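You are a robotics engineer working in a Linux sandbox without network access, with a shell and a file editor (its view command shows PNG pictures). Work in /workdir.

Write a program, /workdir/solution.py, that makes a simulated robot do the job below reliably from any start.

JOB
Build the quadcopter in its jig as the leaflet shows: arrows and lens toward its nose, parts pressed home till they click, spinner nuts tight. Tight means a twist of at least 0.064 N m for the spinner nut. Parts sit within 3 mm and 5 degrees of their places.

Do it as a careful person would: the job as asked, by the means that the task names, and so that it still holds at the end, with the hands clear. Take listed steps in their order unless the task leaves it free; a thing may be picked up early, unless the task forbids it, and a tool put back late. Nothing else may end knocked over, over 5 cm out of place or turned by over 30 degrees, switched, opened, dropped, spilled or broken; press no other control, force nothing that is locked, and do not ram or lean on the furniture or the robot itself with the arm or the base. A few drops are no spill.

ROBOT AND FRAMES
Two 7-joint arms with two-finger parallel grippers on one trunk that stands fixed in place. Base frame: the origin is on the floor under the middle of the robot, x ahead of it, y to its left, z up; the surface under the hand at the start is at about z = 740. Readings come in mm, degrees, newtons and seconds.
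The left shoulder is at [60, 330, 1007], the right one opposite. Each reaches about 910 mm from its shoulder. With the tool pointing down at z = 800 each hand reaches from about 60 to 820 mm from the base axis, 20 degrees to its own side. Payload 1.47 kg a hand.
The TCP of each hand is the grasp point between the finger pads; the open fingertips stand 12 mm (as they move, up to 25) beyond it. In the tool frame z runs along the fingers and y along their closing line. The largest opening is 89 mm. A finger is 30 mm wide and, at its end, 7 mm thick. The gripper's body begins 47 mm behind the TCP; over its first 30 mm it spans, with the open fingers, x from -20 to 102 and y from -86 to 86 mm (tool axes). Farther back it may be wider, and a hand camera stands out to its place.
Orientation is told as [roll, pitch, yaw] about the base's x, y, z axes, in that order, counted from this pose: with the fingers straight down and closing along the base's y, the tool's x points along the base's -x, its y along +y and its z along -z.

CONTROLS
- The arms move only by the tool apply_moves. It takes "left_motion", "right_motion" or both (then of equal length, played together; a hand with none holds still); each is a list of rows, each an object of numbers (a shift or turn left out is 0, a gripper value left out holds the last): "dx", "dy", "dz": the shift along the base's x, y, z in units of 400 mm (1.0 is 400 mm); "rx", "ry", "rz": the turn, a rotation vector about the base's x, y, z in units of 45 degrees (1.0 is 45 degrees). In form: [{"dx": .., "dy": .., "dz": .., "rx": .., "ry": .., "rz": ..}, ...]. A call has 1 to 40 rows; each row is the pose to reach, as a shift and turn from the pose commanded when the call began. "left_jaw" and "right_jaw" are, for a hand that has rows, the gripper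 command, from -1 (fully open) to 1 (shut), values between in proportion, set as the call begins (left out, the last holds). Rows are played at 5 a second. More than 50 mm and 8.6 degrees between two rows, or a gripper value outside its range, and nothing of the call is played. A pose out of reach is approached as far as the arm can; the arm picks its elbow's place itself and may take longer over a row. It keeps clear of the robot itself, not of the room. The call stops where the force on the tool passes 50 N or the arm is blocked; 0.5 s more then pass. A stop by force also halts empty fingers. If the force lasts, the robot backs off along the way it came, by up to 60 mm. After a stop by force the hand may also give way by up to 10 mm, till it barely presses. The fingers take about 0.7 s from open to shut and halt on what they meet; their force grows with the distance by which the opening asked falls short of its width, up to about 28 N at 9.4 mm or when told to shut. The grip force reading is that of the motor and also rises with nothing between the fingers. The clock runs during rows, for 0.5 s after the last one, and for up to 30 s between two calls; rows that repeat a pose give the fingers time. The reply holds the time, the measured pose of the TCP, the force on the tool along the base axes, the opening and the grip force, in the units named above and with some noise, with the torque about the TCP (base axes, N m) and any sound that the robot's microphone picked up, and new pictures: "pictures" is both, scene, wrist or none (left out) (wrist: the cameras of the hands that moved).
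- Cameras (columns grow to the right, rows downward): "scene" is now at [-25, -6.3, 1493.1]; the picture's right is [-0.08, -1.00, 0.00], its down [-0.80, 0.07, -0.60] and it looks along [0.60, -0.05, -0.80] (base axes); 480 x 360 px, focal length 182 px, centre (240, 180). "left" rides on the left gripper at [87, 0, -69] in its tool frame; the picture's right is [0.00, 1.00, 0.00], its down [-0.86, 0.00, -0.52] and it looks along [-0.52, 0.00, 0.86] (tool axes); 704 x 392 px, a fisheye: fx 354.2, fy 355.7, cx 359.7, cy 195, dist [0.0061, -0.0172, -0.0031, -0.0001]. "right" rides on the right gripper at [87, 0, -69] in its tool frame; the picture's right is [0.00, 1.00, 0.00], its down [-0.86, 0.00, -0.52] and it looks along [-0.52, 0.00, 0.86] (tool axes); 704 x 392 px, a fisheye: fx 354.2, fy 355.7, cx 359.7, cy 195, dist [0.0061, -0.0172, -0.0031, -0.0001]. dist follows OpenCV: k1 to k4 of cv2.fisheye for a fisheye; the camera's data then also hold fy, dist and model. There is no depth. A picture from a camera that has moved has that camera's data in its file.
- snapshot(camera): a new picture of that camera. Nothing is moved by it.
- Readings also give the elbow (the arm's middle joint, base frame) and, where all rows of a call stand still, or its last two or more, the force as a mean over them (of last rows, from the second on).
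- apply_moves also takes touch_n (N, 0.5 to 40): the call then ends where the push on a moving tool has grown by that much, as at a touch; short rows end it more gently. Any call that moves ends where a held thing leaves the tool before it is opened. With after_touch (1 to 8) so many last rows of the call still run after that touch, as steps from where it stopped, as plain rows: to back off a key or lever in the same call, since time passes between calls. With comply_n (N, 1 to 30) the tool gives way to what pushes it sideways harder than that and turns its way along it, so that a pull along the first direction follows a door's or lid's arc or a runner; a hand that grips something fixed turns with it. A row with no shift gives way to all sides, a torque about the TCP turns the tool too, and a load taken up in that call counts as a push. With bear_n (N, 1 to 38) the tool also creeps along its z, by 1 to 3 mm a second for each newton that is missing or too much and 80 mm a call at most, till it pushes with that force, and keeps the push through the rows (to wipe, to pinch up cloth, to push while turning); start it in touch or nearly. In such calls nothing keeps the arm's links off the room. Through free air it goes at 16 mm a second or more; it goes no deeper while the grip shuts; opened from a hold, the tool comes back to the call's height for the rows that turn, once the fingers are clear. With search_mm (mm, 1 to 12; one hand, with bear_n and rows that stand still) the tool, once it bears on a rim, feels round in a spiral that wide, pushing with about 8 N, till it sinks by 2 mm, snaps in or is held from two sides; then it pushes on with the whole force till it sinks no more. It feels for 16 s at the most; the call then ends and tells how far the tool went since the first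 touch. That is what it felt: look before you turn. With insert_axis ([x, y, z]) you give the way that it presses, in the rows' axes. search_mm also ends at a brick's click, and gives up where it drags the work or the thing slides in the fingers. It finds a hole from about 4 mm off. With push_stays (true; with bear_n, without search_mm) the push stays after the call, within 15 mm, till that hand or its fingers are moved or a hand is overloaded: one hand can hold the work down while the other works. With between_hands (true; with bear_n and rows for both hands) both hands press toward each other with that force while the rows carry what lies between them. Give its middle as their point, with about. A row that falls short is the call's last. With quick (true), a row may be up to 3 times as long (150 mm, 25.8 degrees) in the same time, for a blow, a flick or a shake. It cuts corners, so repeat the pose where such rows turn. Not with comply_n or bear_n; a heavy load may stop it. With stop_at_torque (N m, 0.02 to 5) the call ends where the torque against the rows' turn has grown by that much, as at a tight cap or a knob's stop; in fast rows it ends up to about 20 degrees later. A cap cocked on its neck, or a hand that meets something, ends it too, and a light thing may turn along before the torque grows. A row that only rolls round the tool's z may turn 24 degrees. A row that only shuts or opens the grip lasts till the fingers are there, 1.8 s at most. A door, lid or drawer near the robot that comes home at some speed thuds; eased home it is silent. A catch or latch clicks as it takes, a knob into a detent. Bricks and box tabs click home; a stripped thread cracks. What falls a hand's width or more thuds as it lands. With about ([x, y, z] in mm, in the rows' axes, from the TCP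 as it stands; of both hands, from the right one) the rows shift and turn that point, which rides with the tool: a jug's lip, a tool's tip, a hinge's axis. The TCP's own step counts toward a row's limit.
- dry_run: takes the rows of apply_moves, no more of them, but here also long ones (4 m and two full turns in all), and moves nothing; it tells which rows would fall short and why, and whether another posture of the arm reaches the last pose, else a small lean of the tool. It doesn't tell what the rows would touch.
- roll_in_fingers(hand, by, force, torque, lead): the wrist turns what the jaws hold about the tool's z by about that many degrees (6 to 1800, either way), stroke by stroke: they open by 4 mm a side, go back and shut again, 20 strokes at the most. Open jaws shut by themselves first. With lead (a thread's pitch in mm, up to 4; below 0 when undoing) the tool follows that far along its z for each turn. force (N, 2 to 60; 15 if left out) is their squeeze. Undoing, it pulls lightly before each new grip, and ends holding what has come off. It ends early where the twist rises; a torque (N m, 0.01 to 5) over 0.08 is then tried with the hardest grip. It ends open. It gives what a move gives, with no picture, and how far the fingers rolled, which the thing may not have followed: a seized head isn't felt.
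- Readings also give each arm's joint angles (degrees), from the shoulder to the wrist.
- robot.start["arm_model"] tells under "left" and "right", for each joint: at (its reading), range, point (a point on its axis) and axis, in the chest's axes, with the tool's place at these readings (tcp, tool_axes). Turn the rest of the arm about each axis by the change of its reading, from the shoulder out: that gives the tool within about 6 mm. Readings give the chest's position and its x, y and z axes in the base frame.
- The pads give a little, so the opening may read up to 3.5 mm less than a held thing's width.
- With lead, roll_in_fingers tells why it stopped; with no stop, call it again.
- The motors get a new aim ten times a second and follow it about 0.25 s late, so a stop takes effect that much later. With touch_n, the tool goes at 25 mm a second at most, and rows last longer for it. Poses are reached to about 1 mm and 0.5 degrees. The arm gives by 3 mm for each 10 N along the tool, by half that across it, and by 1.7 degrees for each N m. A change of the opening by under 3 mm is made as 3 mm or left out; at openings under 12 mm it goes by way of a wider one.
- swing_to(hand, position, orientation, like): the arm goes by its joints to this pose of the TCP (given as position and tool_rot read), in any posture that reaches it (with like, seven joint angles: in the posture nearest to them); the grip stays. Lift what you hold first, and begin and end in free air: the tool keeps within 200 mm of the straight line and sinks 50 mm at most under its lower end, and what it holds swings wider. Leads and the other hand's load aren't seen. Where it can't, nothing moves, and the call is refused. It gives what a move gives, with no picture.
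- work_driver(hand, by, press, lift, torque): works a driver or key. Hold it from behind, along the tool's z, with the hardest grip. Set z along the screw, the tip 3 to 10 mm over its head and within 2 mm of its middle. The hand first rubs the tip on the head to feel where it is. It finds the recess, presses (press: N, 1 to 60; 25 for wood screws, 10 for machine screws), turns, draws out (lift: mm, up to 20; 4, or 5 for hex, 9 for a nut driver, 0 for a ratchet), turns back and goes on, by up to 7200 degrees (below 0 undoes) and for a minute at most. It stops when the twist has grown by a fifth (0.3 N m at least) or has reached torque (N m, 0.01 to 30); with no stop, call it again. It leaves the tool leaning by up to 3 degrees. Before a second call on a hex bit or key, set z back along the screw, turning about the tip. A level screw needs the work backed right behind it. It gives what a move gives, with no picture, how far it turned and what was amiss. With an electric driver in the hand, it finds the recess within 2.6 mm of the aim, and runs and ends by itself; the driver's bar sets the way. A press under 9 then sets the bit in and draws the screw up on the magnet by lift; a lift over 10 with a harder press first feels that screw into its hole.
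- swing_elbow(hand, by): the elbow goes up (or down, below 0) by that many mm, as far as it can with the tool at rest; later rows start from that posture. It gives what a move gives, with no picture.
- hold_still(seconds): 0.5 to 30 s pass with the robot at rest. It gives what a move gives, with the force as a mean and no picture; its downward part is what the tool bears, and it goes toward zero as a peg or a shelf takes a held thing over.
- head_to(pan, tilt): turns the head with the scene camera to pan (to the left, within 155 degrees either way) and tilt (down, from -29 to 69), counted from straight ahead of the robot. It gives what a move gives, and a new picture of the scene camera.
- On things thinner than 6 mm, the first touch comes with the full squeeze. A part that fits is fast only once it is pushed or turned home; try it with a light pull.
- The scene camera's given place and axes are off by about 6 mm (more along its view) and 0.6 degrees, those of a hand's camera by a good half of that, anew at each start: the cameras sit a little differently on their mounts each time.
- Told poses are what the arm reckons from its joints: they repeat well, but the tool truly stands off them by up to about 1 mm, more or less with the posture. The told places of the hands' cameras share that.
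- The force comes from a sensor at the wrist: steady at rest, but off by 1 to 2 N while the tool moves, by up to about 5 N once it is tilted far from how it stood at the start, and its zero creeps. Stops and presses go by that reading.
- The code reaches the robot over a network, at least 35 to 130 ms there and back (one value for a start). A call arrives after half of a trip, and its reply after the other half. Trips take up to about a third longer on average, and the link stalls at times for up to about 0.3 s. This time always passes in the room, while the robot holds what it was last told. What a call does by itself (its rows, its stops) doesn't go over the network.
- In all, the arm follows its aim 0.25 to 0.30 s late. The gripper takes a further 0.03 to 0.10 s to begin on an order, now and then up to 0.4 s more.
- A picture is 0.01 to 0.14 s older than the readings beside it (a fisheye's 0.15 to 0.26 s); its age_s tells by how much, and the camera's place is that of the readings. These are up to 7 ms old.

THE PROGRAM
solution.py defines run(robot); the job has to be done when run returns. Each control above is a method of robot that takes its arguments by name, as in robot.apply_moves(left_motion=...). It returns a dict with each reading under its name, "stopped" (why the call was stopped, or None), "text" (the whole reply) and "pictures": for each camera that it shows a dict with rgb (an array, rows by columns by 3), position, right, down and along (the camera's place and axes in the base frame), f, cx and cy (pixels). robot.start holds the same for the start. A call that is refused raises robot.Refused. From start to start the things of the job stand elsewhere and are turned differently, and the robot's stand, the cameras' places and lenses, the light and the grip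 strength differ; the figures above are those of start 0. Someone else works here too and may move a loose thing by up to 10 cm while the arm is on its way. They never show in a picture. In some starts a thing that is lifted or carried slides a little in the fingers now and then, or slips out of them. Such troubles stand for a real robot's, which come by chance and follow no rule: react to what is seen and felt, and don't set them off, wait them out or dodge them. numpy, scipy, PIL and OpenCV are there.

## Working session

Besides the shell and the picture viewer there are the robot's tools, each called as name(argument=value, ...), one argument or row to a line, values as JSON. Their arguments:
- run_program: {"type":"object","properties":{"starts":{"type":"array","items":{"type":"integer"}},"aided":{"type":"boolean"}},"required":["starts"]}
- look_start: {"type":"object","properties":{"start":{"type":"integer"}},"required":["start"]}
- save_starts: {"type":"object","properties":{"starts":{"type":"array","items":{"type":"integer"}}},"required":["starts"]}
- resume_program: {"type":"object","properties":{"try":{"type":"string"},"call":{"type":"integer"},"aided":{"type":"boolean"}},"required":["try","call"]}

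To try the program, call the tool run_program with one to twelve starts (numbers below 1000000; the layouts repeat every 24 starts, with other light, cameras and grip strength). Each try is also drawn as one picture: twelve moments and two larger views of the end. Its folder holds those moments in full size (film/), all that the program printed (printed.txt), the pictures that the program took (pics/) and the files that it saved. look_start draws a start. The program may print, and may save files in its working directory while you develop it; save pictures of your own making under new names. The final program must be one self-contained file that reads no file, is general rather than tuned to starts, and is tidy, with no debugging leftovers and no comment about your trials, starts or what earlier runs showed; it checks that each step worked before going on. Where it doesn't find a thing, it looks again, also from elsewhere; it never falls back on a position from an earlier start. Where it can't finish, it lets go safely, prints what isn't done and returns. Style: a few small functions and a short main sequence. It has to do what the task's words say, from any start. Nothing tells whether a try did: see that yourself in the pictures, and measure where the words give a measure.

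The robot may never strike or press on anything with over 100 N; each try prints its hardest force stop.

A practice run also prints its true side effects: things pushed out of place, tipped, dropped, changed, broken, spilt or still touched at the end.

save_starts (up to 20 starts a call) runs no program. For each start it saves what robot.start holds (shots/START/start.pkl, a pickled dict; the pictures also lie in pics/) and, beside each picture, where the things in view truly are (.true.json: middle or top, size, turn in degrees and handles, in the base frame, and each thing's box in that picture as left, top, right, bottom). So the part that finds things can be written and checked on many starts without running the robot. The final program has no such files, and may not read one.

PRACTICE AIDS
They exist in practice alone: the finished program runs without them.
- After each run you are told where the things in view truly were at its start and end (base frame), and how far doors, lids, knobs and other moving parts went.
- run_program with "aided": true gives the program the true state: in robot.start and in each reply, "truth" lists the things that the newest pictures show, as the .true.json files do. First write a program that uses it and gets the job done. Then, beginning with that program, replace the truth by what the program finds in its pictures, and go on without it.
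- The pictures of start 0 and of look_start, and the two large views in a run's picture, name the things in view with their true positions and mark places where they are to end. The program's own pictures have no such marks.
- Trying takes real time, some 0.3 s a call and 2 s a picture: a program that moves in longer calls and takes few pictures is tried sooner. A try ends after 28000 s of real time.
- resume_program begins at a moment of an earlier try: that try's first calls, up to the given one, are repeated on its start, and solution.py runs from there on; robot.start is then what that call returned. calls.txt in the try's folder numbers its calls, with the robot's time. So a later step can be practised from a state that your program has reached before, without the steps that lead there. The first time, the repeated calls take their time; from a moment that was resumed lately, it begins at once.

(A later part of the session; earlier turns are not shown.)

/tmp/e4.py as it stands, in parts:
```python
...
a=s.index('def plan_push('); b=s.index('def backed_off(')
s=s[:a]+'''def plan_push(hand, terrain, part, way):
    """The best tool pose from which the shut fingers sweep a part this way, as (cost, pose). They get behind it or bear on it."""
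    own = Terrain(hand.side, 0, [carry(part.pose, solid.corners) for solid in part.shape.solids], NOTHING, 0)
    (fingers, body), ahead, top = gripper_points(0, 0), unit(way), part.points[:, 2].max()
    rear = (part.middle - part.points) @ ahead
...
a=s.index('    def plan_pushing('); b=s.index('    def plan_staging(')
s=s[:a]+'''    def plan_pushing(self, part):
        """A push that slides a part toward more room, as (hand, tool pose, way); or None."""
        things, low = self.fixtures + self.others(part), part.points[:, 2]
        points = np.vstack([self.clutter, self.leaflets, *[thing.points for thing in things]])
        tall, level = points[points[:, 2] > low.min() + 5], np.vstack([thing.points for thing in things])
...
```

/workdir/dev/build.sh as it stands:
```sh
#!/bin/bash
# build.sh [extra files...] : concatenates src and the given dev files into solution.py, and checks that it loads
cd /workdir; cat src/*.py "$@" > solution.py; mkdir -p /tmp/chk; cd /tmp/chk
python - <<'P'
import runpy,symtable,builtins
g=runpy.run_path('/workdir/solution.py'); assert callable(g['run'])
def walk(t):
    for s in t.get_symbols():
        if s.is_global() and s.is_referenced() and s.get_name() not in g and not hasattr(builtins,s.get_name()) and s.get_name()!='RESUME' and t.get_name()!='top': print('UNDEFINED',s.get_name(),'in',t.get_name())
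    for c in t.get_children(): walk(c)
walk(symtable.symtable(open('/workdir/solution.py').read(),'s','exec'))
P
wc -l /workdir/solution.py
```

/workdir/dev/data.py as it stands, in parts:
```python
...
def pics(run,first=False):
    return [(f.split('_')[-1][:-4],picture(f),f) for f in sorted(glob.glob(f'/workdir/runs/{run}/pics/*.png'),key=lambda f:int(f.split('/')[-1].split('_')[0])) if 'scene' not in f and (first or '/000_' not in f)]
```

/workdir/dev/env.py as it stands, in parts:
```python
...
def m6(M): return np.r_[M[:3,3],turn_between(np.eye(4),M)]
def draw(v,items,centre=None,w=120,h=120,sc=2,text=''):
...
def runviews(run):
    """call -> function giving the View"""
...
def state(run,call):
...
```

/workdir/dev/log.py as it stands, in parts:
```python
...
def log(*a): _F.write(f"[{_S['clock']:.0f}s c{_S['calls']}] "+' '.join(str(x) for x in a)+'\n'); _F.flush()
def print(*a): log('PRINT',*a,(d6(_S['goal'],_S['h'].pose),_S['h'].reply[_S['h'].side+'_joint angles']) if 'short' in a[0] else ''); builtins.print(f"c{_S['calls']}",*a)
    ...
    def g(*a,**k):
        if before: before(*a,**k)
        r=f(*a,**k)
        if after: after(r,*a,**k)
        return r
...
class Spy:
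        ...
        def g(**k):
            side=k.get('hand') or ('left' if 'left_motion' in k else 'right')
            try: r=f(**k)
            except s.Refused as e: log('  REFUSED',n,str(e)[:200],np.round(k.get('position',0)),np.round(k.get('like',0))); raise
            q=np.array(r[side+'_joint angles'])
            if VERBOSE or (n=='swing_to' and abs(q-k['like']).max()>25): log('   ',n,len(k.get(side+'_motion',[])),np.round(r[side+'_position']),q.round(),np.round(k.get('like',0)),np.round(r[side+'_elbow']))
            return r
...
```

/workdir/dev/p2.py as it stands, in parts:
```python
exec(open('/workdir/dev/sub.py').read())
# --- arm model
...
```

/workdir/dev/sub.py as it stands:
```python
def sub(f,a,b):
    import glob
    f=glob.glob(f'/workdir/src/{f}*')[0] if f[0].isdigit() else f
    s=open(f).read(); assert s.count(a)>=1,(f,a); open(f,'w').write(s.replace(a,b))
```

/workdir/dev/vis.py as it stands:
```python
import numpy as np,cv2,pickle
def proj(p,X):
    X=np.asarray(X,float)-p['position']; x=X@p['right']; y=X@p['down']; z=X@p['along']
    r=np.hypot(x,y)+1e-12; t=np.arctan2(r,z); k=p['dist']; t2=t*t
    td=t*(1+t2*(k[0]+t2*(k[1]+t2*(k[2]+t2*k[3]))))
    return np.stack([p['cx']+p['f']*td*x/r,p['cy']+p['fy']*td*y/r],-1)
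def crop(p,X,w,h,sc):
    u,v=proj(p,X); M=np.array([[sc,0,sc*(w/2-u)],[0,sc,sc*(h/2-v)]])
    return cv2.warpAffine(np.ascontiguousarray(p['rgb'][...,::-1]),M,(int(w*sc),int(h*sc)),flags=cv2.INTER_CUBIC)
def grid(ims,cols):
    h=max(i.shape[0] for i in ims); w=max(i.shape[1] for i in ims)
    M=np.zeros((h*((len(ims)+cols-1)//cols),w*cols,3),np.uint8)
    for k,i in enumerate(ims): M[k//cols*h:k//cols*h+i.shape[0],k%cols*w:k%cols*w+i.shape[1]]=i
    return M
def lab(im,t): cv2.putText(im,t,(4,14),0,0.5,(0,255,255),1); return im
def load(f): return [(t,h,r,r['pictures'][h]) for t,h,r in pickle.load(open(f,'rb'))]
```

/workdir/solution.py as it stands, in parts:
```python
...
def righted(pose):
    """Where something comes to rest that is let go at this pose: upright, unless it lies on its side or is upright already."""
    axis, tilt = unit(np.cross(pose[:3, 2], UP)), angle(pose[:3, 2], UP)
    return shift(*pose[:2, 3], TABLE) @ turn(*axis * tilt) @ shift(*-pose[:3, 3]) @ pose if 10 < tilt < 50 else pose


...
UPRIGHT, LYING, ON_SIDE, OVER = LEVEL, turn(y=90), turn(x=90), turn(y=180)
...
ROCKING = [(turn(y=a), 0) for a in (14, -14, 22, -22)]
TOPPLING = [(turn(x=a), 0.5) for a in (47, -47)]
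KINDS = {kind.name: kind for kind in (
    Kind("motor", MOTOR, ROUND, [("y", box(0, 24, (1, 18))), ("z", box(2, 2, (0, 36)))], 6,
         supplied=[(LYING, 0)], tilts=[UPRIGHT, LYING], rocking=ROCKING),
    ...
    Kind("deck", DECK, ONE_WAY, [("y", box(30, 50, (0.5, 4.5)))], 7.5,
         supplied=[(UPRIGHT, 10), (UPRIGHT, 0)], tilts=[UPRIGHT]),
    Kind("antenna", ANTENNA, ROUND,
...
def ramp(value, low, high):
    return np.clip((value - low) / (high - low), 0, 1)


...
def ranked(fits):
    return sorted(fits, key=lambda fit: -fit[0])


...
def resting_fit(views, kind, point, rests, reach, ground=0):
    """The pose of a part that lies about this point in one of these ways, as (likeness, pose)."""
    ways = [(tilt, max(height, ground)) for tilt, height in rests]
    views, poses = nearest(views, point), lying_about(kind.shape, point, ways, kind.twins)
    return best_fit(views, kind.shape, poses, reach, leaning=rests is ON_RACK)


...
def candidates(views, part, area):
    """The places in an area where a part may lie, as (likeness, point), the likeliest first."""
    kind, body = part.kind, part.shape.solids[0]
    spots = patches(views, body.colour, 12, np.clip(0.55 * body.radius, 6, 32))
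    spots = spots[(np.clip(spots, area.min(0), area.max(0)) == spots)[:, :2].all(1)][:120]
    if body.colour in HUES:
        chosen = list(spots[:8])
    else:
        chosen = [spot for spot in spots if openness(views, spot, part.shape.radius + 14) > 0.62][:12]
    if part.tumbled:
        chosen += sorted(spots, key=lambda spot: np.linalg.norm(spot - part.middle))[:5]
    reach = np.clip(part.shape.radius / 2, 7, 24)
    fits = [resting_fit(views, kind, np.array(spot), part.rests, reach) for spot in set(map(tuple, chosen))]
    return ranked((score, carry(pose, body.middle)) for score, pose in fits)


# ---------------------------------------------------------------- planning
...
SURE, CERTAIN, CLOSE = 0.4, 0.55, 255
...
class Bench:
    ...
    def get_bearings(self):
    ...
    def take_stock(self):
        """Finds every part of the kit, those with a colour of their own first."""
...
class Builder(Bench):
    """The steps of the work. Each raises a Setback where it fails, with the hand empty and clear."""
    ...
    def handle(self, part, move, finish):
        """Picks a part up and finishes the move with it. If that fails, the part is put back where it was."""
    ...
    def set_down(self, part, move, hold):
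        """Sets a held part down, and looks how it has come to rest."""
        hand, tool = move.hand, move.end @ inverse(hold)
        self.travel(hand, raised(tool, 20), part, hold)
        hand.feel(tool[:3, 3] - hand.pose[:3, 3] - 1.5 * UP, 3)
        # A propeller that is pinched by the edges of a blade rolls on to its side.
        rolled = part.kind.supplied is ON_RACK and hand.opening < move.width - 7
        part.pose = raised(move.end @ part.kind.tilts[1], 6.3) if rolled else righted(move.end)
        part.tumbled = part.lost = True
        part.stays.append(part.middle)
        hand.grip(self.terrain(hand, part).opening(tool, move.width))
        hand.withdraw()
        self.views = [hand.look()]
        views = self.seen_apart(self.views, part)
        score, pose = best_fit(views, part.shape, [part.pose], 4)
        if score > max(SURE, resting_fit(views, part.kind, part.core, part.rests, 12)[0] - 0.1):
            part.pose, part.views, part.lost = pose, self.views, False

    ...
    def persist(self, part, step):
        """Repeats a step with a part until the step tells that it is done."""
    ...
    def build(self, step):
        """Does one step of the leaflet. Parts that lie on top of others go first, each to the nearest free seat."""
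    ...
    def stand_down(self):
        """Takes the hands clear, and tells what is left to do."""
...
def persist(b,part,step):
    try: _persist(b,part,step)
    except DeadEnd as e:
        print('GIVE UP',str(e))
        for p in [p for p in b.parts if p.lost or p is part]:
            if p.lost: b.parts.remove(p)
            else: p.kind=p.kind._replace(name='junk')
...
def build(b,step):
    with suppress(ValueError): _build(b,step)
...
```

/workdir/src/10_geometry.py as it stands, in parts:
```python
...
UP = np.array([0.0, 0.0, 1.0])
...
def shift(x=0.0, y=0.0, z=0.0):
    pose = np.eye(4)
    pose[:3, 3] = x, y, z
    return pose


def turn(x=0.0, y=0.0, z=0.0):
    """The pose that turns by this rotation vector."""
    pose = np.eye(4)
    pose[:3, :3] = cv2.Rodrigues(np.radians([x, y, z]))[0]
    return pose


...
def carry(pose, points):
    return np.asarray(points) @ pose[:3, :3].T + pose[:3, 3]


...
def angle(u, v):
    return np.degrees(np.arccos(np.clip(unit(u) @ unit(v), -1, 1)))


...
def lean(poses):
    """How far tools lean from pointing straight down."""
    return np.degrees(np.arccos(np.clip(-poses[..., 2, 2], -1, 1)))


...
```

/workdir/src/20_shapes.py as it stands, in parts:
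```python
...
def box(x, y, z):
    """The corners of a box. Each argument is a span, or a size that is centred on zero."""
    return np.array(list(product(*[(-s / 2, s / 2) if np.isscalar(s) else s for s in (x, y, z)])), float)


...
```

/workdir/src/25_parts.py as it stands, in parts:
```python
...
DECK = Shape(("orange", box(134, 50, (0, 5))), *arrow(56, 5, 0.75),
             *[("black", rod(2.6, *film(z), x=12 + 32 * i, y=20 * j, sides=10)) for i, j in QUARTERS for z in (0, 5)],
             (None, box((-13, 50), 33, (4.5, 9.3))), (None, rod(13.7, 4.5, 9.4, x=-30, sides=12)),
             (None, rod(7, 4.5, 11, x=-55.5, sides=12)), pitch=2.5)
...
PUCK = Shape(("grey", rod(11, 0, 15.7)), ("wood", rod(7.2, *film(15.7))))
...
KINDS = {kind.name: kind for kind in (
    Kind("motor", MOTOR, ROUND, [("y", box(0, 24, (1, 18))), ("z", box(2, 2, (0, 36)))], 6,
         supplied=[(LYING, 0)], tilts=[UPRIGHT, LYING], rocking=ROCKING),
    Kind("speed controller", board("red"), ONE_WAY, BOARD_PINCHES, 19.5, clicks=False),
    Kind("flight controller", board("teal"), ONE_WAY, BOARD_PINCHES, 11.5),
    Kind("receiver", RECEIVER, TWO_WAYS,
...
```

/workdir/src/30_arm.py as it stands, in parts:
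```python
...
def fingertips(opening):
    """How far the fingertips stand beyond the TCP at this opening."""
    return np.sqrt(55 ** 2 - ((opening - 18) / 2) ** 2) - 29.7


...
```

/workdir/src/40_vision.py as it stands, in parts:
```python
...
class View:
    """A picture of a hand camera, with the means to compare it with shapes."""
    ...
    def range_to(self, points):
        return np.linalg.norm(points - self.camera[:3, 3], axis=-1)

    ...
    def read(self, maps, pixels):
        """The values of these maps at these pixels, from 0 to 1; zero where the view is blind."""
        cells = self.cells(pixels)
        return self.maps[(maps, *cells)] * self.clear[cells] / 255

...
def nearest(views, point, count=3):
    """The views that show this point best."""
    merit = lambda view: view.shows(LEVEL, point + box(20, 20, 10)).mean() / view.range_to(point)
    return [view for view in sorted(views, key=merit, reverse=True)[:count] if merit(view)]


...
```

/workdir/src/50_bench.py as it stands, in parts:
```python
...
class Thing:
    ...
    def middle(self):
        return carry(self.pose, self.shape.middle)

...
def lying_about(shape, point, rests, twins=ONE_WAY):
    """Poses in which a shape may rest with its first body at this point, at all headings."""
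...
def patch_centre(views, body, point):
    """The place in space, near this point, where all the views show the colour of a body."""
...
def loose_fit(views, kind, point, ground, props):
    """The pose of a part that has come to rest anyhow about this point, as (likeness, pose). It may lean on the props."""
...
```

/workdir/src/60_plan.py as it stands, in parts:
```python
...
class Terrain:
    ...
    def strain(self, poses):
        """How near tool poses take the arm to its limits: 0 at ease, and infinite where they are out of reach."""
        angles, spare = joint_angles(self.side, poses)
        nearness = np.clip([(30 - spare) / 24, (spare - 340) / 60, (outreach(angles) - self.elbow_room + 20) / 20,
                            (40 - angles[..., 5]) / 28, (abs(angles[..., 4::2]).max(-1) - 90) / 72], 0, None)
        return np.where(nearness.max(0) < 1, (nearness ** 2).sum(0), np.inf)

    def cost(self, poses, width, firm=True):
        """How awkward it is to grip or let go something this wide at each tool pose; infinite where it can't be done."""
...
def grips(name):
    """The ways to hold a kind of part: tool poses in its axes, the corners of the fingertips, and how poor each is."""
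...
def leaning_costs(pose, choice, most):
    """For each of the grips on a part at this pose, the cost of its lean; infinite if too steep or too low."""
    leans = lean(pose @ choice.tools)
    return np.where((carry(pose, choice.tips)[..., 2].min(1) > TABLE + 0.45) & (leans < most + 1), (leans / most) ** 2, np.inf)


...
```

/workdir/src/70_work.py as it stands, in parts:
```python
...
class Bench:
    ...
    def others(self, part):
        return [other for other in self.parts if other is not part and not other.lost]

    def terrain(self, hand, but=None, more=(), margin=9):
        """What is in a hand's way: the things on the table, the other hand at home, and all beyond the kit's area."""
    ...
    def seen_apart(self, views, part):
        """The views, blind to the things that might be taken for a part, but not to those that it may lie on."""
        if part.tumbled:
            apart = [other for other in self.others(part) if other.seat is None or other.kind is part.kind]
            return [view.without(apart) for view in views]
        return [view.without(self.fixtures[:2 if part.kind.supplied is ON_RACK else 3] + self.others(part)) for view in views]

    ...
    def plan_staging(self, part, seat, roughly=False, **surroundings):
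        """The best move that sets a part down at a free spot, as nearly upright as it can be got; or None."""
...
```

View /workdir/v/a.png

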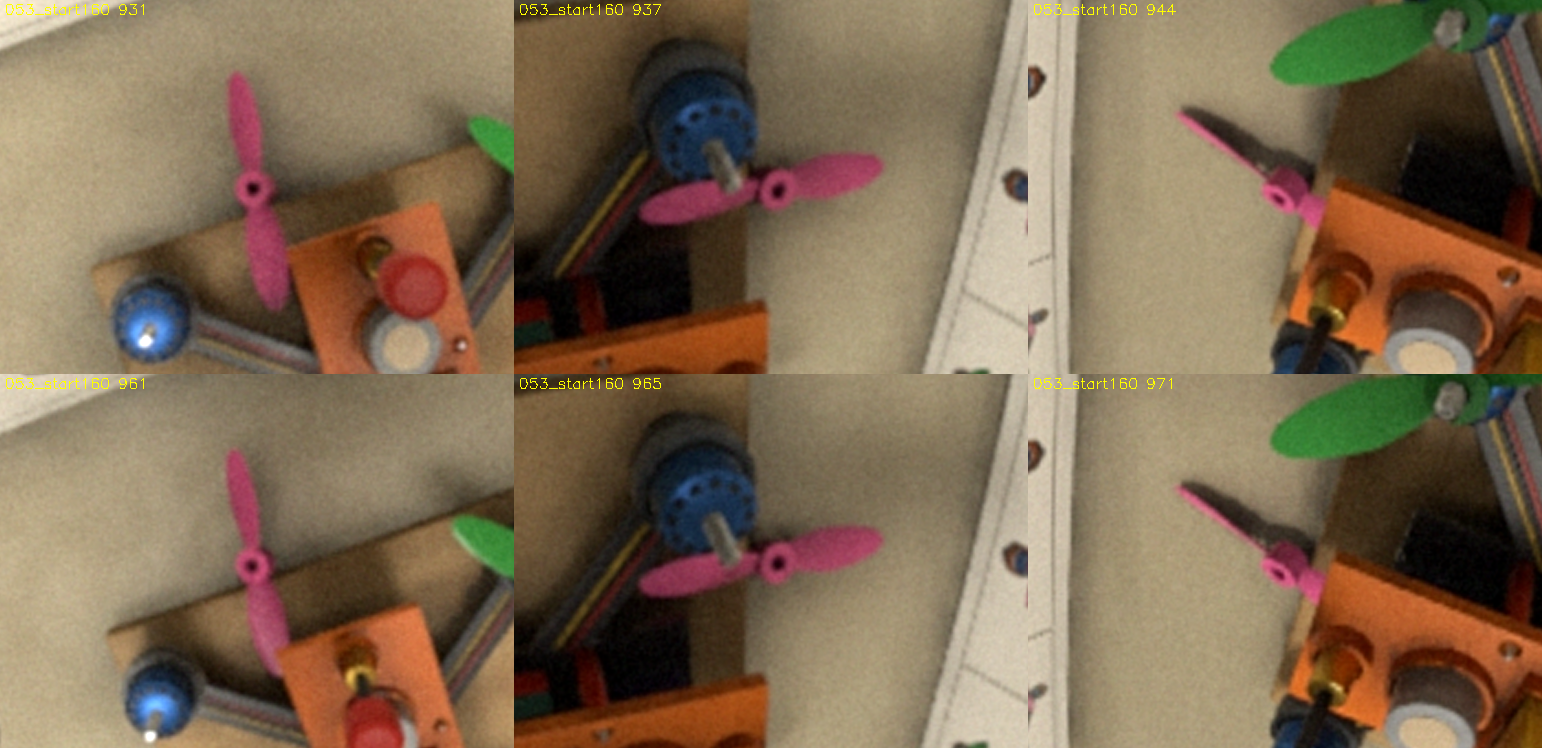

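```bash
cd /workdir; cat dev/sub.py; cat dev/w8.py; sed -n 1,200p dev/sim.py; cat > /tmp/t1.py <<'E'
exec(open('/workdir/dev/env.py').read())
run='053_start153'
b=state(run,640); R=runviews(run); print([k for k in R if k>640])
p=[p for p in b.parts if p.kind.name=='puck'][0]; p.tumbled=p.lost=True
for q in b.parts: print(q.kind.name,q.seat is not None,q.middle.round())
V=[R[k]() for k in R if 650<k<730]
for pt in ([668,24,846],[656,20,809],[680,40,846]):
    pt=np.array(pt,float); t=time.time()
    views=nearest(V,pt)
    props=np.vstack([t_.points for t_ in b.fixtures+b.others(p)])
    s,pose=loose_fit(b.seen_apart(views,p),p.kind,pt,b.ground,props)
    print(pt,s,carry(pose,PUCK.middle),angle(pose[:3,2],UP),time.time()-t,[round(v.range_to(pt)) for v in views])
E
python /tmp/t1.py
```

```text
def sub(f,a,b):
    import glob
    f=glob.glob(f'/workdir/src/{f}*')[0] if f[0].isdigit() else f
    s=open(f).read(); assert s.count(a)>=1,(f,a); open(f,'w').write(s.replace(a,b))
import sys; ARG=eval(sys.argv[1])
exec(open('/workdir/dev/env.py').read())
def why(b,part,ch,margin=9,most=65):
    starts=np.array([part.pose@t for t in part.kind.twins])
    for h in b.hands:
        T=b.terrain(h,part,margin=margin); c=np.array([leaning_costs(s,ch,most) for s in starts]); w,g=np.nonzero(np.isfinite(c)); P=starts[w]@ch.tools[g]
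        ok=np.isfinite(T.strain(P)); ok2=ok&np.isfinite(T.strain(P@shift(z=-50))); out=f'  {h.side} grips {len(P)} reach {ok.sum()} standoff {ok2.sum()}'
        P,W=P[ok2],ch.widths[g][ok2]
        for wd in sorted(set(W))[:4]:
            fin,body=gripper_points(wd+5,wd+3); Q=P[W==wd]; hb,hf=T.headroom(T.wide,Q,body),T.headroom(T.narrow,Q,fin)
            out+=f' | w{wd} lean {lean(Q).min():.0f}-{lean(Q).max():.0f} body {(hb>6).sum()} fingers {(hf>.45).sum()} both {((hb>6)&(hf>.45)).sum()}'
        print(out)
ims=[]
for run,c,x,y in ARG:
    b=state(run,c); part=min(b.parts,key=lambda p:np.linalg.norm(p.middle[:2]-(x,y))); print(run,part.kind.name,m6(part.pose),b.frame.pose[:3,3]); why(b,part,grips(part.kind.name)); why(b,part,rough_grips(part),3)
    R=runviews(run); V=[R[k]() for k in R if k<=c+6][-5:]; v=nearest(V,part.middle)[0]
    ims.append(draw(v,[(part.shape,part.pose)],part.middle,400,300,1.3,f'{run} {part.kind.name}'))
    T=b.terrain(b.hands[0],part); i,j=T.cells(part.middle); m=T.narrow[i-150:i+150,j-200:j+200][::-1,::-1]
    im=cv2.applyColorMap(np.clip(np.sqrt(m-TABLE)*18,0,255).astype('u1'),cv2.COLORMAP_TURBO); 
    for p in part.points: im[int(150-p[0]+part.middle[0]),int(200-p[1]+part.middle[1])]=255
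    ims.append(cv2.resize(im,(520,390),interpolation=cv2.INTER_NEAREST))
cv2.imwrite('v/a.png',grid(ims,2))
exec(open('/workdir/dev/mc.py').read().split("if __name__")[0])
LOG=[]
def handle(b,part,m,finish):
    part.attempts.append(m); h=m.hand; h.opening=m.width+9; h.aim=h.home; fit=finish.__name__=='fit'
    try:
        plan_route(h,b.terrain(h),m.start@m.grip@shift(z=-50),np.zeros((0,3)))
        h.opening=m.width; h.aim=raised(m.start@m.grip,25); plan_route(h,b.terrain(h,part),raised(m.end@m.grip,part.kind.entry+12 if fit else 20),carry(inverse(m.grip),part.shape.surface[::4]))
    except Setback: LOG.append('NOROUTE'); raise
    part.attempts.pop(); LOG.append(('.' if fit else '/' if m.firm else '~')+(f'c{m.cost:.0f}' if m.cost>4 else ''))
    if fit: part.pose,part.seat,part.fast=m.end,inverse(b.frame.pose)@m.end,True
    else: part.pose,part.tumbled=righted(m.end),True; part.stays.append(part.middle)
def push_clear(b,part,hand,tool,way):
    hand.opening=0; hand.aim=hand.home; part.pushes.append(way)
    try: plan_route(hand,b.terrain(hand),raised(tool,50),np.zeros((0,3)))
    except Setback: LOG.append('NOROUTE'); raise
    LOG.append(f'PUSH{heading(way):.0f}/{np.linalg.norm(way):.0f}l{lean(tool):.0f}z{carry(tool,fingertips(0)*UP)[2]-part.points[:,2].max():.0f} '); part.pose=shift(*0.7*way)@part.pose; part.pose=raised(part.pose,TABLE+b.ground(part.points).max()-part.points[:,2].min())
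def recover(b,part): part.lost=False; LOG.append('LOST')
Builder.handle,Builder.push_clear,Builder.recover=handle,push_clear,recover
import builtins; print=lambda *a,**k: None if str(a[0]).startswith('Trying') else builtins.print(*a,**k)
ATTEMPTS=10
def whole(n):
    b=world(n); LOG.clear(); t0=time.time()
    for part in b.parts:
        with suppress(DeadEnd): b.persist(part,lambda:b.fetch_early(part))
    for step in LEAFLET:
        LOG.append(' '+step[0][0][:3]+':')
        try: b.build(step)
        except DeadEnd: LOG.append("STUCK")
        except ValueError: LOG.append('missing')
    return f'{n}: '+''.join(LOG)+f' {time.time()-t0:.0f}s'
def trial(a):
    n,k,name,seed=a; b=world(n); rng=np.random.default_rng(seed); spot=b.parts.pop(k).middle; kind=KINDS[name]
    for _ in range(30):
        part=Thing(kind.shape,None,kind); part.pose=turn(z=rng.uniform(0,360))@lying_about(kind.shape,np.zeros(3),kind.supplied[:1])[0]; part.pose=shift(*(spot-part.middle)[:2])@part.pose
        if gap(part.points,np.vstack([b.clutter,*[t.points for t in b.fixtures+b.parts]])).min()>12: break
    else: return None
    b.parts.append(part); seat=next(s for nm,s in SEATS if nm==name); LOG.clear(); p0=part.pose
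    try: b.persist(part,lambda:b.install(part,seat)); ok=True
    except DeadEnd: ok=False
    return ok,a,spot.round()[:2],(spot-b.frame.pose[:3,3]).round()[:2],''.join(LOG)
def hard():
    out=[]
    for n in list(range(12))+[k for k in worlds() if k>11]:
        b=world(n)
        for k,p in enumerate(b.parts):
            if p.kind.name[-3:] in('ler','ler') and 'prop' in p.kind.name: continue
            if min(np.linalg.norm((p.middle-s)[:2]) for s in SHOULDERS.values())>745 or gap(p.points,b.clutter).min()<30: out.append((n,k))
    return out
NAMES_=['motor','speed controller','receiver','camera','antenna','puck','battery','nut']
if __name__=='__main__':
    from multiprocessing import Pool
    with Pool(2) as pool:
        if sys.argv[1]=='whole':
            for r in pool.imap(whole,eval(sys.argv[2])): print(r,flush=True)
        else:
            H=hard(); rng=np.random.default_rng(0); J=eval(sys.argv[2]) if sys.argv[1]=='only' else [(*H[rng.integers(len(H))],NAMES_[i%8],i) for i in range(int(sys.argv[2]))]; R=[r for r in pool.imap(trial,J) if r]
            for r in R:
                if not r[0] or 'PUSH' in r[-1] or 'NOR' in r[-1]: print(*r)
            print(len(H),len(R),sum(r[0] for r in R),[r[1] for r in R if not r[0]])Traceback (most recent call last):
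  File "/tmp/t1.py", line 3, in <module>
    b=state(run,640); R=runviews(run); print([k for k in R if k>640])
                        ~~~~~~~~^^^^^
  File "<string>", line 28, in runviews
FileNotFoundError: [Errno 2] No such file or directory: '/workdir/runs/053_start153/views.pkl'
```

```bash
cd /workdir; cat dev/data.py | head -30; cat > /tmp/t1.py <<'E'
exec(open('/workdir/dev/env.py').read())
run='053_start153'
b=state(run,640); H={h.side:h for h in b.hands}
F=sorted(f for f in glob.glob(f'/workdir/runs/{run}/pics/*.png')); print(len(F),[f[-14:-4] for f in F[-60:]])
E
python /tmp/t1.py
```

```text
import json,glob,cv2,numpy as np,pickle
def picture(png):
    p=json.load(open(png[:-4]+'.json')); p={k:(np.array(v) if isinstance(v,list) else v) for k,v in p.items()}
    p['rgb']=np.ascontiguousarray(cv2.imread(png)[...,::-1]); return p
def pics(run,first=False):
    return [(f.split('_')[-1][:-4],picture(f),f) for f in sorted(glob.glob(f'/workdir/runs/{run}/pics/*.png'),key=lambda f:int(f.split('/')[-1].split('_')[0])) if 'scene' not in f and (first or '/000_' not in f)]
128 ['s/493_left', '/499_right', '/511_right', '/524_right', 's/532_left', 's/548_left', 's/554_left', 's/567_left', 's/584_left', 's/596_left', 's/611_left', 's/623_left', 's/625_left', 's/627_left', 's/629_left', 's/633_left', 's/645_left', 's/658_left', 's/669_left', '/690_right', 's/710_left', 's/712_left', 's/714_left', 's/716_left', '/723_right', '/726_right', 's/731_left', 's/733_left', 's/735_left', 's/737_left', '/741_right', '/743_right', '/745_right', '/747_right', 's/752_left', '/760_right', '/762_right', '/764_right', '/766_right', 's/771_left', 's/774_left', 's/777_left', 's/779_left', 's/782_left', '/787_right', 's/793_left', 's/796_left', 's/801_left', 's/803_left', 's/805_left', 's/807_left',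 '/811_right', '/813_right', '/815_right', '/817_right', 's/822_left', '/829_right', 's/836_left', 's/838_left', 's/841_left']
```

```bash
cd /workdir; cat > /tmp/t1.py <<'E'
exec(open('/workdir/dev/env.py').read())
run='053_start153'
b=state(run,640); H={h.side:h for h in b.hands}
P=[(s,p,int(f.split('/')[-1].split('_')[0])) for s,p,f in pics(run)]
p=[p for p in b.parts if p.kind.name=='puck'][0]; p.tumbled=p.lost=True
props=np.vstack([t_.points for t_ in b.fixtures+b.others(p)])
ims=[]
for lo,hi in (700,727),(700,760),(700,850):
  V=[View(H[s],q,89) for s,q,c in P if lo<c<hi]
  for pt in ([668,24,846],[656,20,809],[680,40,846]):
    pt=np.array(pt,float); t=time.time()
    views=nearest(V,pt)
    s,pose=loose_fit(b.seen_apart(views,p),p.kind,pt,b.ground,props)
    print(pt,round(s,2),carry(pose,PUCK.middle),angle(pose[:3,2],UP),round(time.time()-t),[round(v.range_to(pt)) for v in views],patch_centre(b.seen_apart(views,p),PUCK.solids[0],pt))
  ims+=[draw(v,[(PUCK,pose)],(656,20,809),200,150,2.4) for v in views]
cv2.imwrite('v/a.png',grid(ims,3))
E
rm -f v/a.png; python /tmp/t1.py
```

```text
[668.  24. 846.] 0.41 [657.64  20.85 808.53] 89.83601166176828 3 [116, 125, 146] [658.49  17.49 815.  ]
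[656.  20. 809.] 0.37 [656.59  20.93 809.27] 81.82033620945155 3 [140, 155, 163] [658.49  16.49 818.  ]
[680.  40. 846.] 0.2 [667.51  76.62 761.  ] 90.00000007597167 3 [118, 128, 159] [664.49  72.49 797.  ]
[668.  24. 846.] 0.41 [657.64  20.85 808.53] 89.83601166176828 3 [116, 125, 146] [658.49  17.49 815.  ]
[656.  20. 809.] 0.37 [656.59  20.93 809.27] 81.82033620945155 3 [140, 155, 163] [658.49  16.49 818.  ]
[680.  40. 846.] 0.2 [667.51  76.62 761.  ] 90.00000007597167 3 [118, 128, 159] [664.49  72.49 797.  ]
[668.  24. 846.] 0.26 [663.97  53.11 757.95] 0.00011459665254114654 4 [108, 116, 119] [655.49  56.49 779.  ]
[656.  20. 809.] 0.42 [657.43  20.8  808.92] 87.9307045854406 3 [135, 140, 153] [661.49  19.49 815.  ]
[680.  40. 846.] 0.31 [667.44  57.19 757.95] 0.00011459665254114654 3 [115, 118, 120] [658.49  63.49 770.  ]
```

View /workdir/v/a.png

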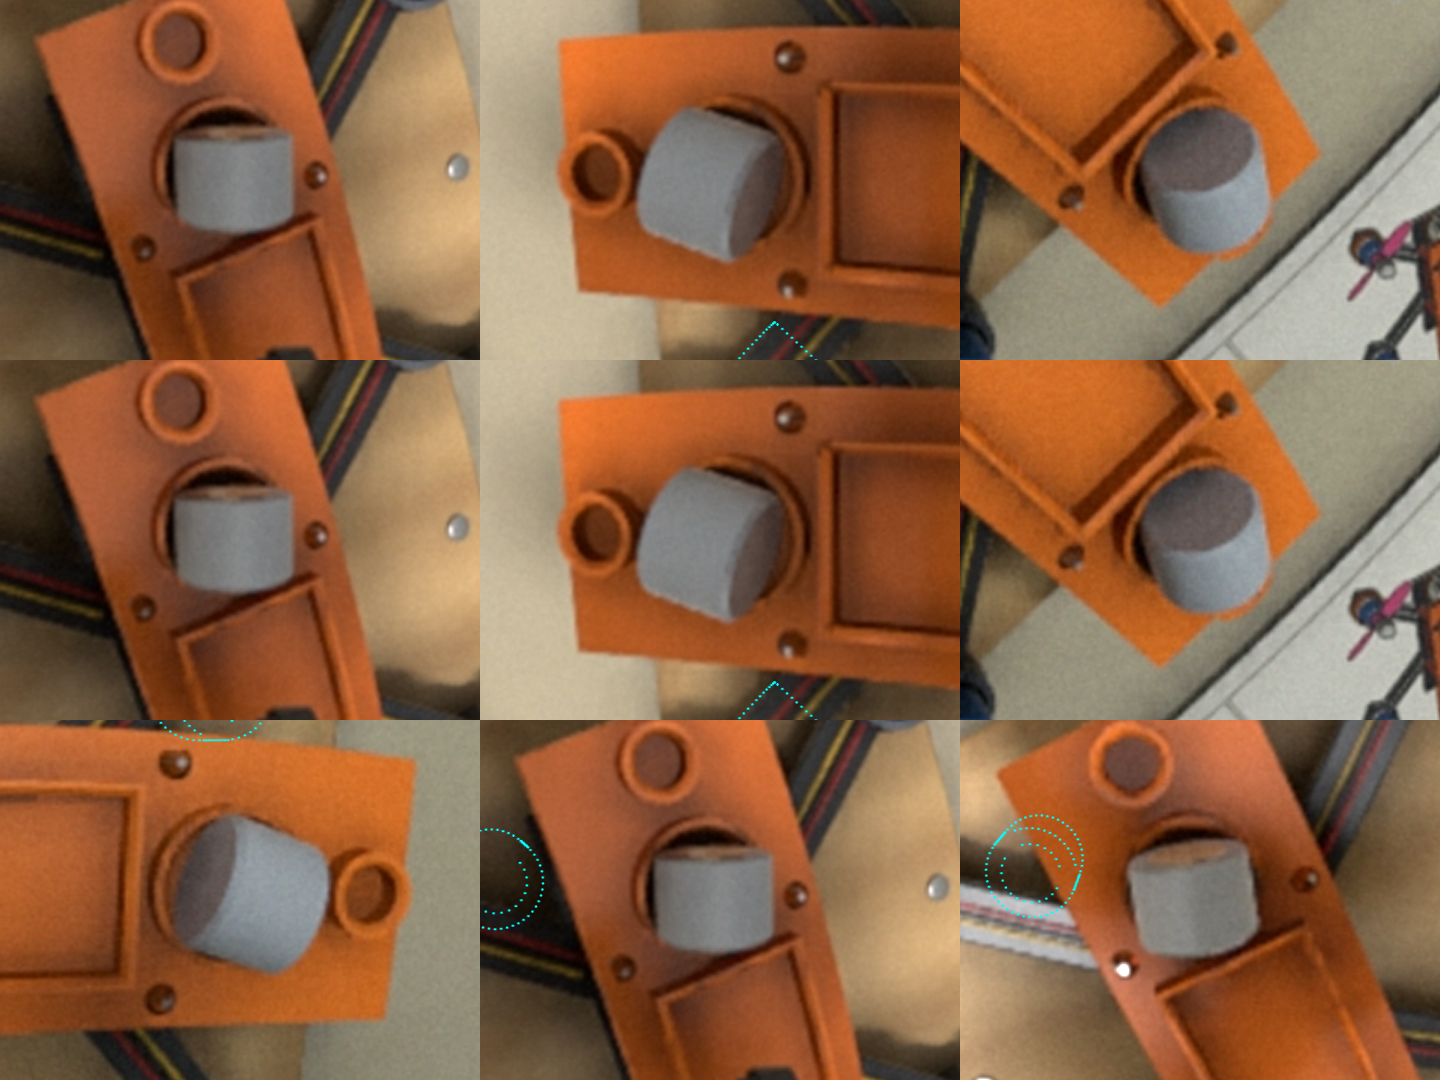

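```bash
cd /workdir; grep -h "END real" runs/053_*/log.txt runs/048_*/log.txt; cat > /tmp/m.py <<'E'
import resource,time
t=time.time()
exec(open('/workdir/dev/env.py').read())
mb=lambda:resource.getrusage(0).ru_maxrss//1024
print('import',mb(),time.time()-t)
for n in KINDS: g=grips(n); print(n,len(g.tools),mb())
E
python /tmp/m.py
```

```text
[3489s c1755] END real 4124 cpu 457 pics 200 MB 524
[4265s c2028] END real 5035 cpu 611 pics 246 MB 719
[2961s c1565] END real 3679 cpu 428 pics 172 MB 504
[3104s c1597] END real 3844 cpu 509 pics 196 MB 556
[3019s c1541] END real 3729 cpu 523 pics 175 MB 530
[3045s c1562] END real 3773 cpu 432 pics 170 MB 507
[3135s c1636] END real 3880 cpu 506 pics 189 MB 467
[2187s c1147] END real 2839 cpu 277 pics 118 MB 443
[2171s c1131] END real 2811 cpu 252 pics 115 MB 425
[2072s c1087] END real 2768 cpu 235 pics 110 MB 562
[2358s c1271] END real 2952 cpu 263 pics 127 MB 446
[2288s c1149] END real 2946 cpu 269 pics 115 MB 502
[2508s c1330] END real 3054 cpu 281 pics 134 MB 466
[2142s c1141] END real 2770 cpu 237 pics 114 MB 446
[2241s c1152] END real 2902 cpu 247 pics 111 MB 470
import 92 0.7142949104309082
motor 4198 93
speed controller 11088 102
flight controller 11088 106
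receiver 17640 117
camera 16460 122
deck 5344 122
antenna 6842 123
puck 5264 124
battery 17640 134
pink propeller 13348 138
green propeller 13348 142
nut 3914 142
```

```bash
cd /workdir; cp -r src /tmp/src_bak4; cat > /tmp/t2.py <<'E'
exec(open('/workdir/dev/env.py').read())
KINDS['deck']=KINDS['deck']._replace(rocking=[(turn(y=a),0.5) for a in (47,-47)])
for c in 564,680,698:
    b=state('053_start150',c); p=[p for p in b.parts if p.shape is DECK]
    if not p: print([q.kind.name for q in b.parts]); continue
    p=p[0]; print(p.middle,angle(p.pose[:3,2],UP))
    if c==680: p.pose=shift(*(np.array([410,321])-p.middle[:2]))@p.pose
    m=b.plan_staging(p,shift(-12,0,53.5))
    print(m and (m.cost,m.hand.side,lean(m.start@m.grip),lean(m.end@m.grip),m6(m.end),angle(m.end[:3,2],UP),carry(m.grip,fingertips(50)*UP)))
E
python /tmp/t2.py; cat dev/drop.py | head -40; cat dev/res.sh
```

```text
[591.52 199.17 748.95] 179.6332607007583
None
[630.14 212.06 747.16] 174.23396216492347
None
exec(open('/workdir/dev/sim.py').read().split("if __name__=='__main__':\n    from")[0])
def dropped(a):
    run,name,seed,zone=a; rng=np.random.default_rng(seed)
    calls=sorted(int(f.split('_')[-1][:-4]) for f in glob.glob(f'/workdir/runs/{run}/state_*'))
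    for c in calls:
        b=state(run,c); todo=[n for n,_ in SEATS][sum(p.seat is not None for p in b.parts):]
        if todo[0]==name: break
    for p in b.parts: p.lost=False; p.fast=p.seat is not None
    part=[p for p in b.parts if p.kind.name==name and p.seat is None][0]; kind=part.kind
    solid=[(t.pose,s) for t in b.fixtures+b.others(part) for s in t.shape.solids]
    for _ in range(500):
        base=b.frame.pose if zone!='rack' else b.fixtures[2].pose
        at=carry(base,np.r_[rng.uniform(-1,1,2)*((115,125) if zone!='rack' else (150,60)),0])
        tilt=kind.tilts[1] if name in('nut','motor') and rng.random()<.85 else kind.tilts[rng.integers(len(kind.tilts))]
        P=lying_about(kind.shape,at,[(tilt,b.ground(at))]); part.pose=raised(P[rng.integers(len(P))],0.3); pts=part.points
        if all(s.depth(carry(inverse(T),pts)).max()<0 for T,s in solid) and b.terrain(b.hands[0],part).narrow[Terrain.cells(part.middle)]<TABLE+(22 if name!='nut' else 24)+1e3*(name=='nut')*(gap(part.middle,b.frame.points)>3): break
    else: return None
    part.tumbled=True; seat=next(s for nm,s in SEATS if nm==name and not any(p.seat is not None and p.kind.name==nm and distance(p.seat,s)<1 for p in b.parts)); LOG.clear(); p0=carry(inverse(b.frame.pose),part.middle); t0=time.time()
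    try: b.persist(part,lambda:b.install(part,seat) or part.seat is not None); ok=True
    except DeadEnd: ok=False
    return ok,a,p0.round(),''.join(LOG),round(time.time()-t0)
ATTEMPTS=6
def recover(b,part): LOG.append('LOST'); raise DeadEnd()
Builder.recover=recover
if __name__=='__main__':
    from multiprocessing import Pool
    runs=['046_start79','046_start82','046_start97','045_start72']
    J=[(runs[i%4],sys.argv[1],i,sys.argv[3]) for i in range(int(sys.argv[2]))]
    with Pool(2) as pool: R=[r for r in pool.imap(dropped,J) if r]
    for r in R:
        if not r[0] or 'PUSH' in r[3] or '~' in r[3]: print(r[0],r[1][0][4:],r[1][2],*r[2:])
    print(len(R),sum(r[0] for r in R))
#!/bin/bash
# res.sh run call [python line] : builds a solution that resumes from that state
cd /workdir; python - "$1" "$2" "$3" <<'P' > /tmp/res.py
import sys,base64
d=open(f'runs/{sys.argv[1]}/state_{sys.argv[2]}.pkl','rb').read()
print("import base64\nRESUME='state_%s.pkl'\nopen(RESUME,'wb').write(base64.b64decode(%r))"%(sys.argv[2],base64.b64encode(d)))
print(sys.argv[3])
P
dev/build.sh dev/log.py /tmp/res.pyTraceback (most recent call last):
  File "/tmp/t2.py", line 4, in <module>
    b=state('053_start150',c); p=[p for p in b.parts if p.shape is DECK]
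  File "<string>", line 42, in state
KeyError: 'junk'
```

```bash
cd /workdir; cat > /tmp/t2.py <<'E'
exec(open('/workdir/dev/env.py').read())
for A in 55,62,70:
  KINDS['deck']=KINDS['deck']._replace(rocking=[(turn(y=a),0.5) for a in (A,-A)])
  for c in 564,680,681:
    b=state('053_start150',c); p=[p for p in b.parts if p.shape is DECK]
    p=p[0]
    if c==681: p.pose=shift(*(np.array([410,321])-p.middle[:2]))@p.pose
    m=b.plan_staging(p,shift(-12,0,53.5))
    print(A,p.middle,m and (m.cost,m.hand.side,lean(m.start@m.grip),lean(m.end@m.grip),m6(m.end),angle(m.end[:3,2],UP),carry(m.grip,fingertips(50)*UP)))
E
python /tmp/t2.py
```

```text
55 [591.52 199.17 748.95] None
55 [630.14 212.06 747.16] None
55 [410.   321.   747.16] None
62 [591.52 199.17 748.95] None
62 [630.14 212.06 747.16] None
62 [410.   321.   747.16] None
70 [591.52 199.17 748.95] None
70 [630.14 212.06 747.16] None
70 [410.   321.   747.16] None
```

```bash
cd /workdir; cat > /tmp/t2.py <<'E'
exec(open('/workdir/dev/env.py').read())
b=state('053_start150',680); p=[p for p in b.parts if p.shape is DECK][0]
ch=grips('deck')
for yaw in 0,45,90,135,180,270:
  pose=shift(430,250)@turn(z=yaw)@shift(*-p.pose[:2,3])@p.pose
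  c=leaning_costs(pose,ch,65); ok=np.isfinite(c); P=pose@ch.tools[ok]
  out=[]
  for h in b.hands:
    T=b.terrain(h,p); cost=T.cost(P,50); out.append((ok.sum(),sorted(set(lean(P).round())),sorted(set(lean(P[np.isfinite(cost)]).round()))))
  print(yaw,out)
print(carry(p.pose,DECK.corners)[:,2].min(), carry(p.pose,box(30,50,(0.5,4.5)))[:,2])
E
python /tmp/t2.py
```

```text
0 [(402, [6.0, 10.0, 13.0, 19.0, 22.0, 29.0, 32.0, 39.0, 42.0, 49.0, 52.0, 59.0, 61.0], [6.0, 10.0, 13.0, 19.0, 22.0, 32.0, 42.0, 52.0, 61.0]), (402, [6.0, 10.0, 13.0, 19.0, 22.0, 29.0, 32.0, 39.0, 42.0, 49.0, 52.0, 59.0, 61.0], [])]
45 [(402, [6.0, 10.0, 13.0, 19.0, 22.0, 29.0, 32.0, 39.0, 42.0, 49.0, 52.0, 59.0, 61.0], [6.0, 10.0, 13.0, 19.0, 22.0, 29.0, 32.0, 39.0, 42.0, 49.0, 59.0]), (402, [6.0, 10.0, 13.0, 19.0, 22.0, 29.0, 32.0, 39.0, 42.0, 49.0, 52.0, 59.0, 61.0], [])]
90 [(402, [6.0, 10.0, 13.0, 19.0, 22.0, 29.0, 32.0, 39.0, 42.0, 49.0, 52.0, 59.0, 61.0], [6.0, 10.0, 13.0, 19.0, 22.0, 29.0, 32.0, 39.0, 42.0, 49.0, 52.0, 59.0, 61.0]), (402, [6.0, 10.0, 13.0, 19.0, 22.0, 29.0, 32.0, 39.0, 42.0, 49.0, 52.0, 59.0, 61.0], [])]
135 [(402, [6.0, 10.0, 13.0, 19.0, 22.0, 29.0, 32.0, 39.0, 42.0, 49.0, 52.0, 59.0, 61.0], [6.0, 10.0, 13.0, 19.0, 29.0, 39.0]), (402, [6.0, 10.0, 13.0, 19.0, 22.0, 29.0, 32.0, 39.0, 42.0, 49.0, 52.0, 59.0, 61.0], [])]
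180 [(402, [6.0, 10.0, 13.0, 19.0, 22.0, 29.0, 32.0, 39.0, 42.0, 49.0, 52.0, 59.0, 61.0], [6.0, 10.0, 19.0, 29.0, 39.0]), (402, [6.0, 10.0, 13.0, 19.0, 22.0, 29.0, 32.0, 39.0, 42.0, 49.0, 52.0, 59.0, 61.0], [])]
270 [(402, [6.0, 10.0, 13.0, 19.0, 22.0, 29.0, 32.0, 39.0, 42.0, 49.0, 52.0, 59.0, 61.0], [6.0, 10.0, 13.0, 19.0, 22.0, 29.0, 32.0, 39.0]), (402, [6.0, 10.0, 13.0, 19.0, 22.0, 29.0, 32.0, 39.0, 42.0, 49.0, 52.0, 59.0, 61.0], [])]
739.6557128754574 [749.25 745.27 754.15 750.17 749.93 745.95 754.82 750.85]
```

```bash
cd /workdir; cat > /tmp/t2.py <<'E'
exec(open('/workdir/dev/env.py').read())
b=state('053_start150',680); p=[p for p in b.parts if p.shape is DECK][0]
ch=grips('deck')
tl=np.degrees(np.arccos(-ch.tools[:,2,2])); 
pose=shift(430,250)@turn(z=90)@shift(*-p.pose[:2,3])@p.pose
h=b.hands[0]; T=b.terrain(h,p)
ok=np.isfinite(leaning_costs(pose,ch,65)); ok[ok]=np.isfinite(T.cost(pose@ch.tools[ok],50))
print(Counter(tl[ok].round()))
for A in 47,55,62,70,76:
  good=Counter()
  for a in A,-A:
    rest=lying_about(DECK,np.zeros(3),[(turn(y=a),0.5)])[0]
    ends=np.array([shift(x,y)@turn(z=w)@rest for x,y in ((430,250),(400,100),(500,300),(400,330)) for w in range(0,360,20)])
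    for k in np.flatnonzero(ok&np.isfinite(leaning_costs(rest,ch,70))):
        P=ends@ch.tools[k]; s=np.isfinite(T.strain(P)); c=np.isfinite(T.cost(P,50))
        good[(round(lean(P[0])),int(s.sum()),int(c.sum()))]+=1
  print(A,good)
E
python /tmp/t2.py
```

```text
Counter({170.0: 108, 160.0: 78, 180.0: 70, 150.0: 46, 140.0: 23, 130.0: 19, 120.0: 9})
47 Counter()
55 Counter({(65, 56, 0): 7, (65, 54, 0): 1, (65, 55, 0): 1})
62 Counter({(68, 55, 0): 9, (68, 53, 0): 8, (58, 59, 0): 7, (68, 54, 0): 2, (58, 58, 24): 2})
70 Counter({(60, 57, 0): 10, (70, 53, 0): 6, (70, 30, 13): 6, (70, 54, 0): 5, (50, 60, 37): 5, (60, 59, 0): 4, (60, 58, 0): 3, (70, 52, 0): 2, (70, 55, 0): 2, (60, 57, 27): 2, (50, 59, 37): 2, (70, 31, 16): 2, (50, 59, 36): 1, (50, 59, 35): 1})
76 Counter({(64, 55, 0): 13, (54, 59, 34): 8, (54, 59, 33): 8, (44, 61, 38): 6, (64, 36, 21): 4, (64, 54, 0): 2, (54, 59, 31): 2, (64, 40, 26): 2, (44, 61, 40): 1, (44, 61, 39): 1, (44, 61, 37): 1, (54, 59, 35): 1, (64, 38, 25): 1, (64, 38, 23): 1})
```

```bash
cd /workdir; cat > /tmp/e.py <<'E'
exec(open('/workdir/dev/sub.py').read())
sub('25','''         supplied=[(UPRIGHT, 10), (UPRIGHT, 0)], tilts=[UPRIGHT]),''','''         supplied=[(UPRIGHT, 10), (UPRIGHT, 0)], tilts=[UPRIGHT, OVER], rocking=ON_END),''')
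sub('25','''TOPPLING = [(turn(x=a), 0.5) for a in (47, -47)]
''','''TOPPLING = [(turn(x=a), 0.5) for a in (47, -47)]
ON_END = [(turn(y=a), 0.5) for a in (62, -62, 70, -70)]
''')
sub('10','if 10 < tilt < 50 else','if 10 < tilt < 72 else')
sub('70','''        if part.tumbled:
            fits = ranked((score + 0.2 * ramp(np.linalg.norm(point - part.middle), 200, 60), point) for score, point in fits)
        found = [(SURE, None, [])]
        for score, point in fits[:4]:
''','''        if part.tumbled:
            last = np.minimum(part.middle, self.frame.middle + (1e3, 1e3, 20))
            fits = ranked((score + 0.2 * ramp(np.linalg.norm(point - last), 200, 60), point) for score, point in fits)
            fits.insert(3, (SURE, last))
        found = [(SURE, None, [])]
        for score, point in fits[:4 + part.tumbled]:
''')
sub('80','''        if score > max(SURE, resting_fit(views, part.kind, part.core, part.rests, 12)[0] - 0.1):''','''        rival = resting_fit(views, part.kind, part.core, part.rests, max(12, part.shape.radius / 3))[0]
        if score > max(SURE, rival - 0.1):''')
E
python /tmp/e.py; cat > dev/flip.py <<'E'

# ---- development only: turns the deck upside down first
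def _run(robot):
    b=Builder(robot); b.get_bearings()
    global SEATS
    SEATS=[s for s in SEATS if s[0] in('deck','puck','battery','speed controller','flight controller','antenna','camera','receiver')]
    b.take_stock()
    deck=[p for p in b.parts if p.shape is DECK][0]; kind=deck.kind; seat=shift(-12,0,53.5)
    def over():
        if deck.pose[2,2]<-0.9: return True
        deck.kind=kind._replace(tilts=[turn(y=105),UPRIGHT],rocking=[(turn(y=-105),0)])
        move=b.plan_staging(deck,seat); deck.kind=kind
        b.handle(deck,move,b.set_down); deck.lost=True
    b.persist(deck,over); log('FLIPPED')
    b.build([('deck',seat)]); b.stand_down()
E
dev/build.sh dev/log.py dev/flip.py; awk 'length>120' src/*.py | wc -l; awk 'length>130' src/*.py | wc -l; python -m pyflakes solution.py 2>&1 | head -3
```

```text
1977 /workdir/solution.py
56
4
python3.13: No module named pyflakes
```

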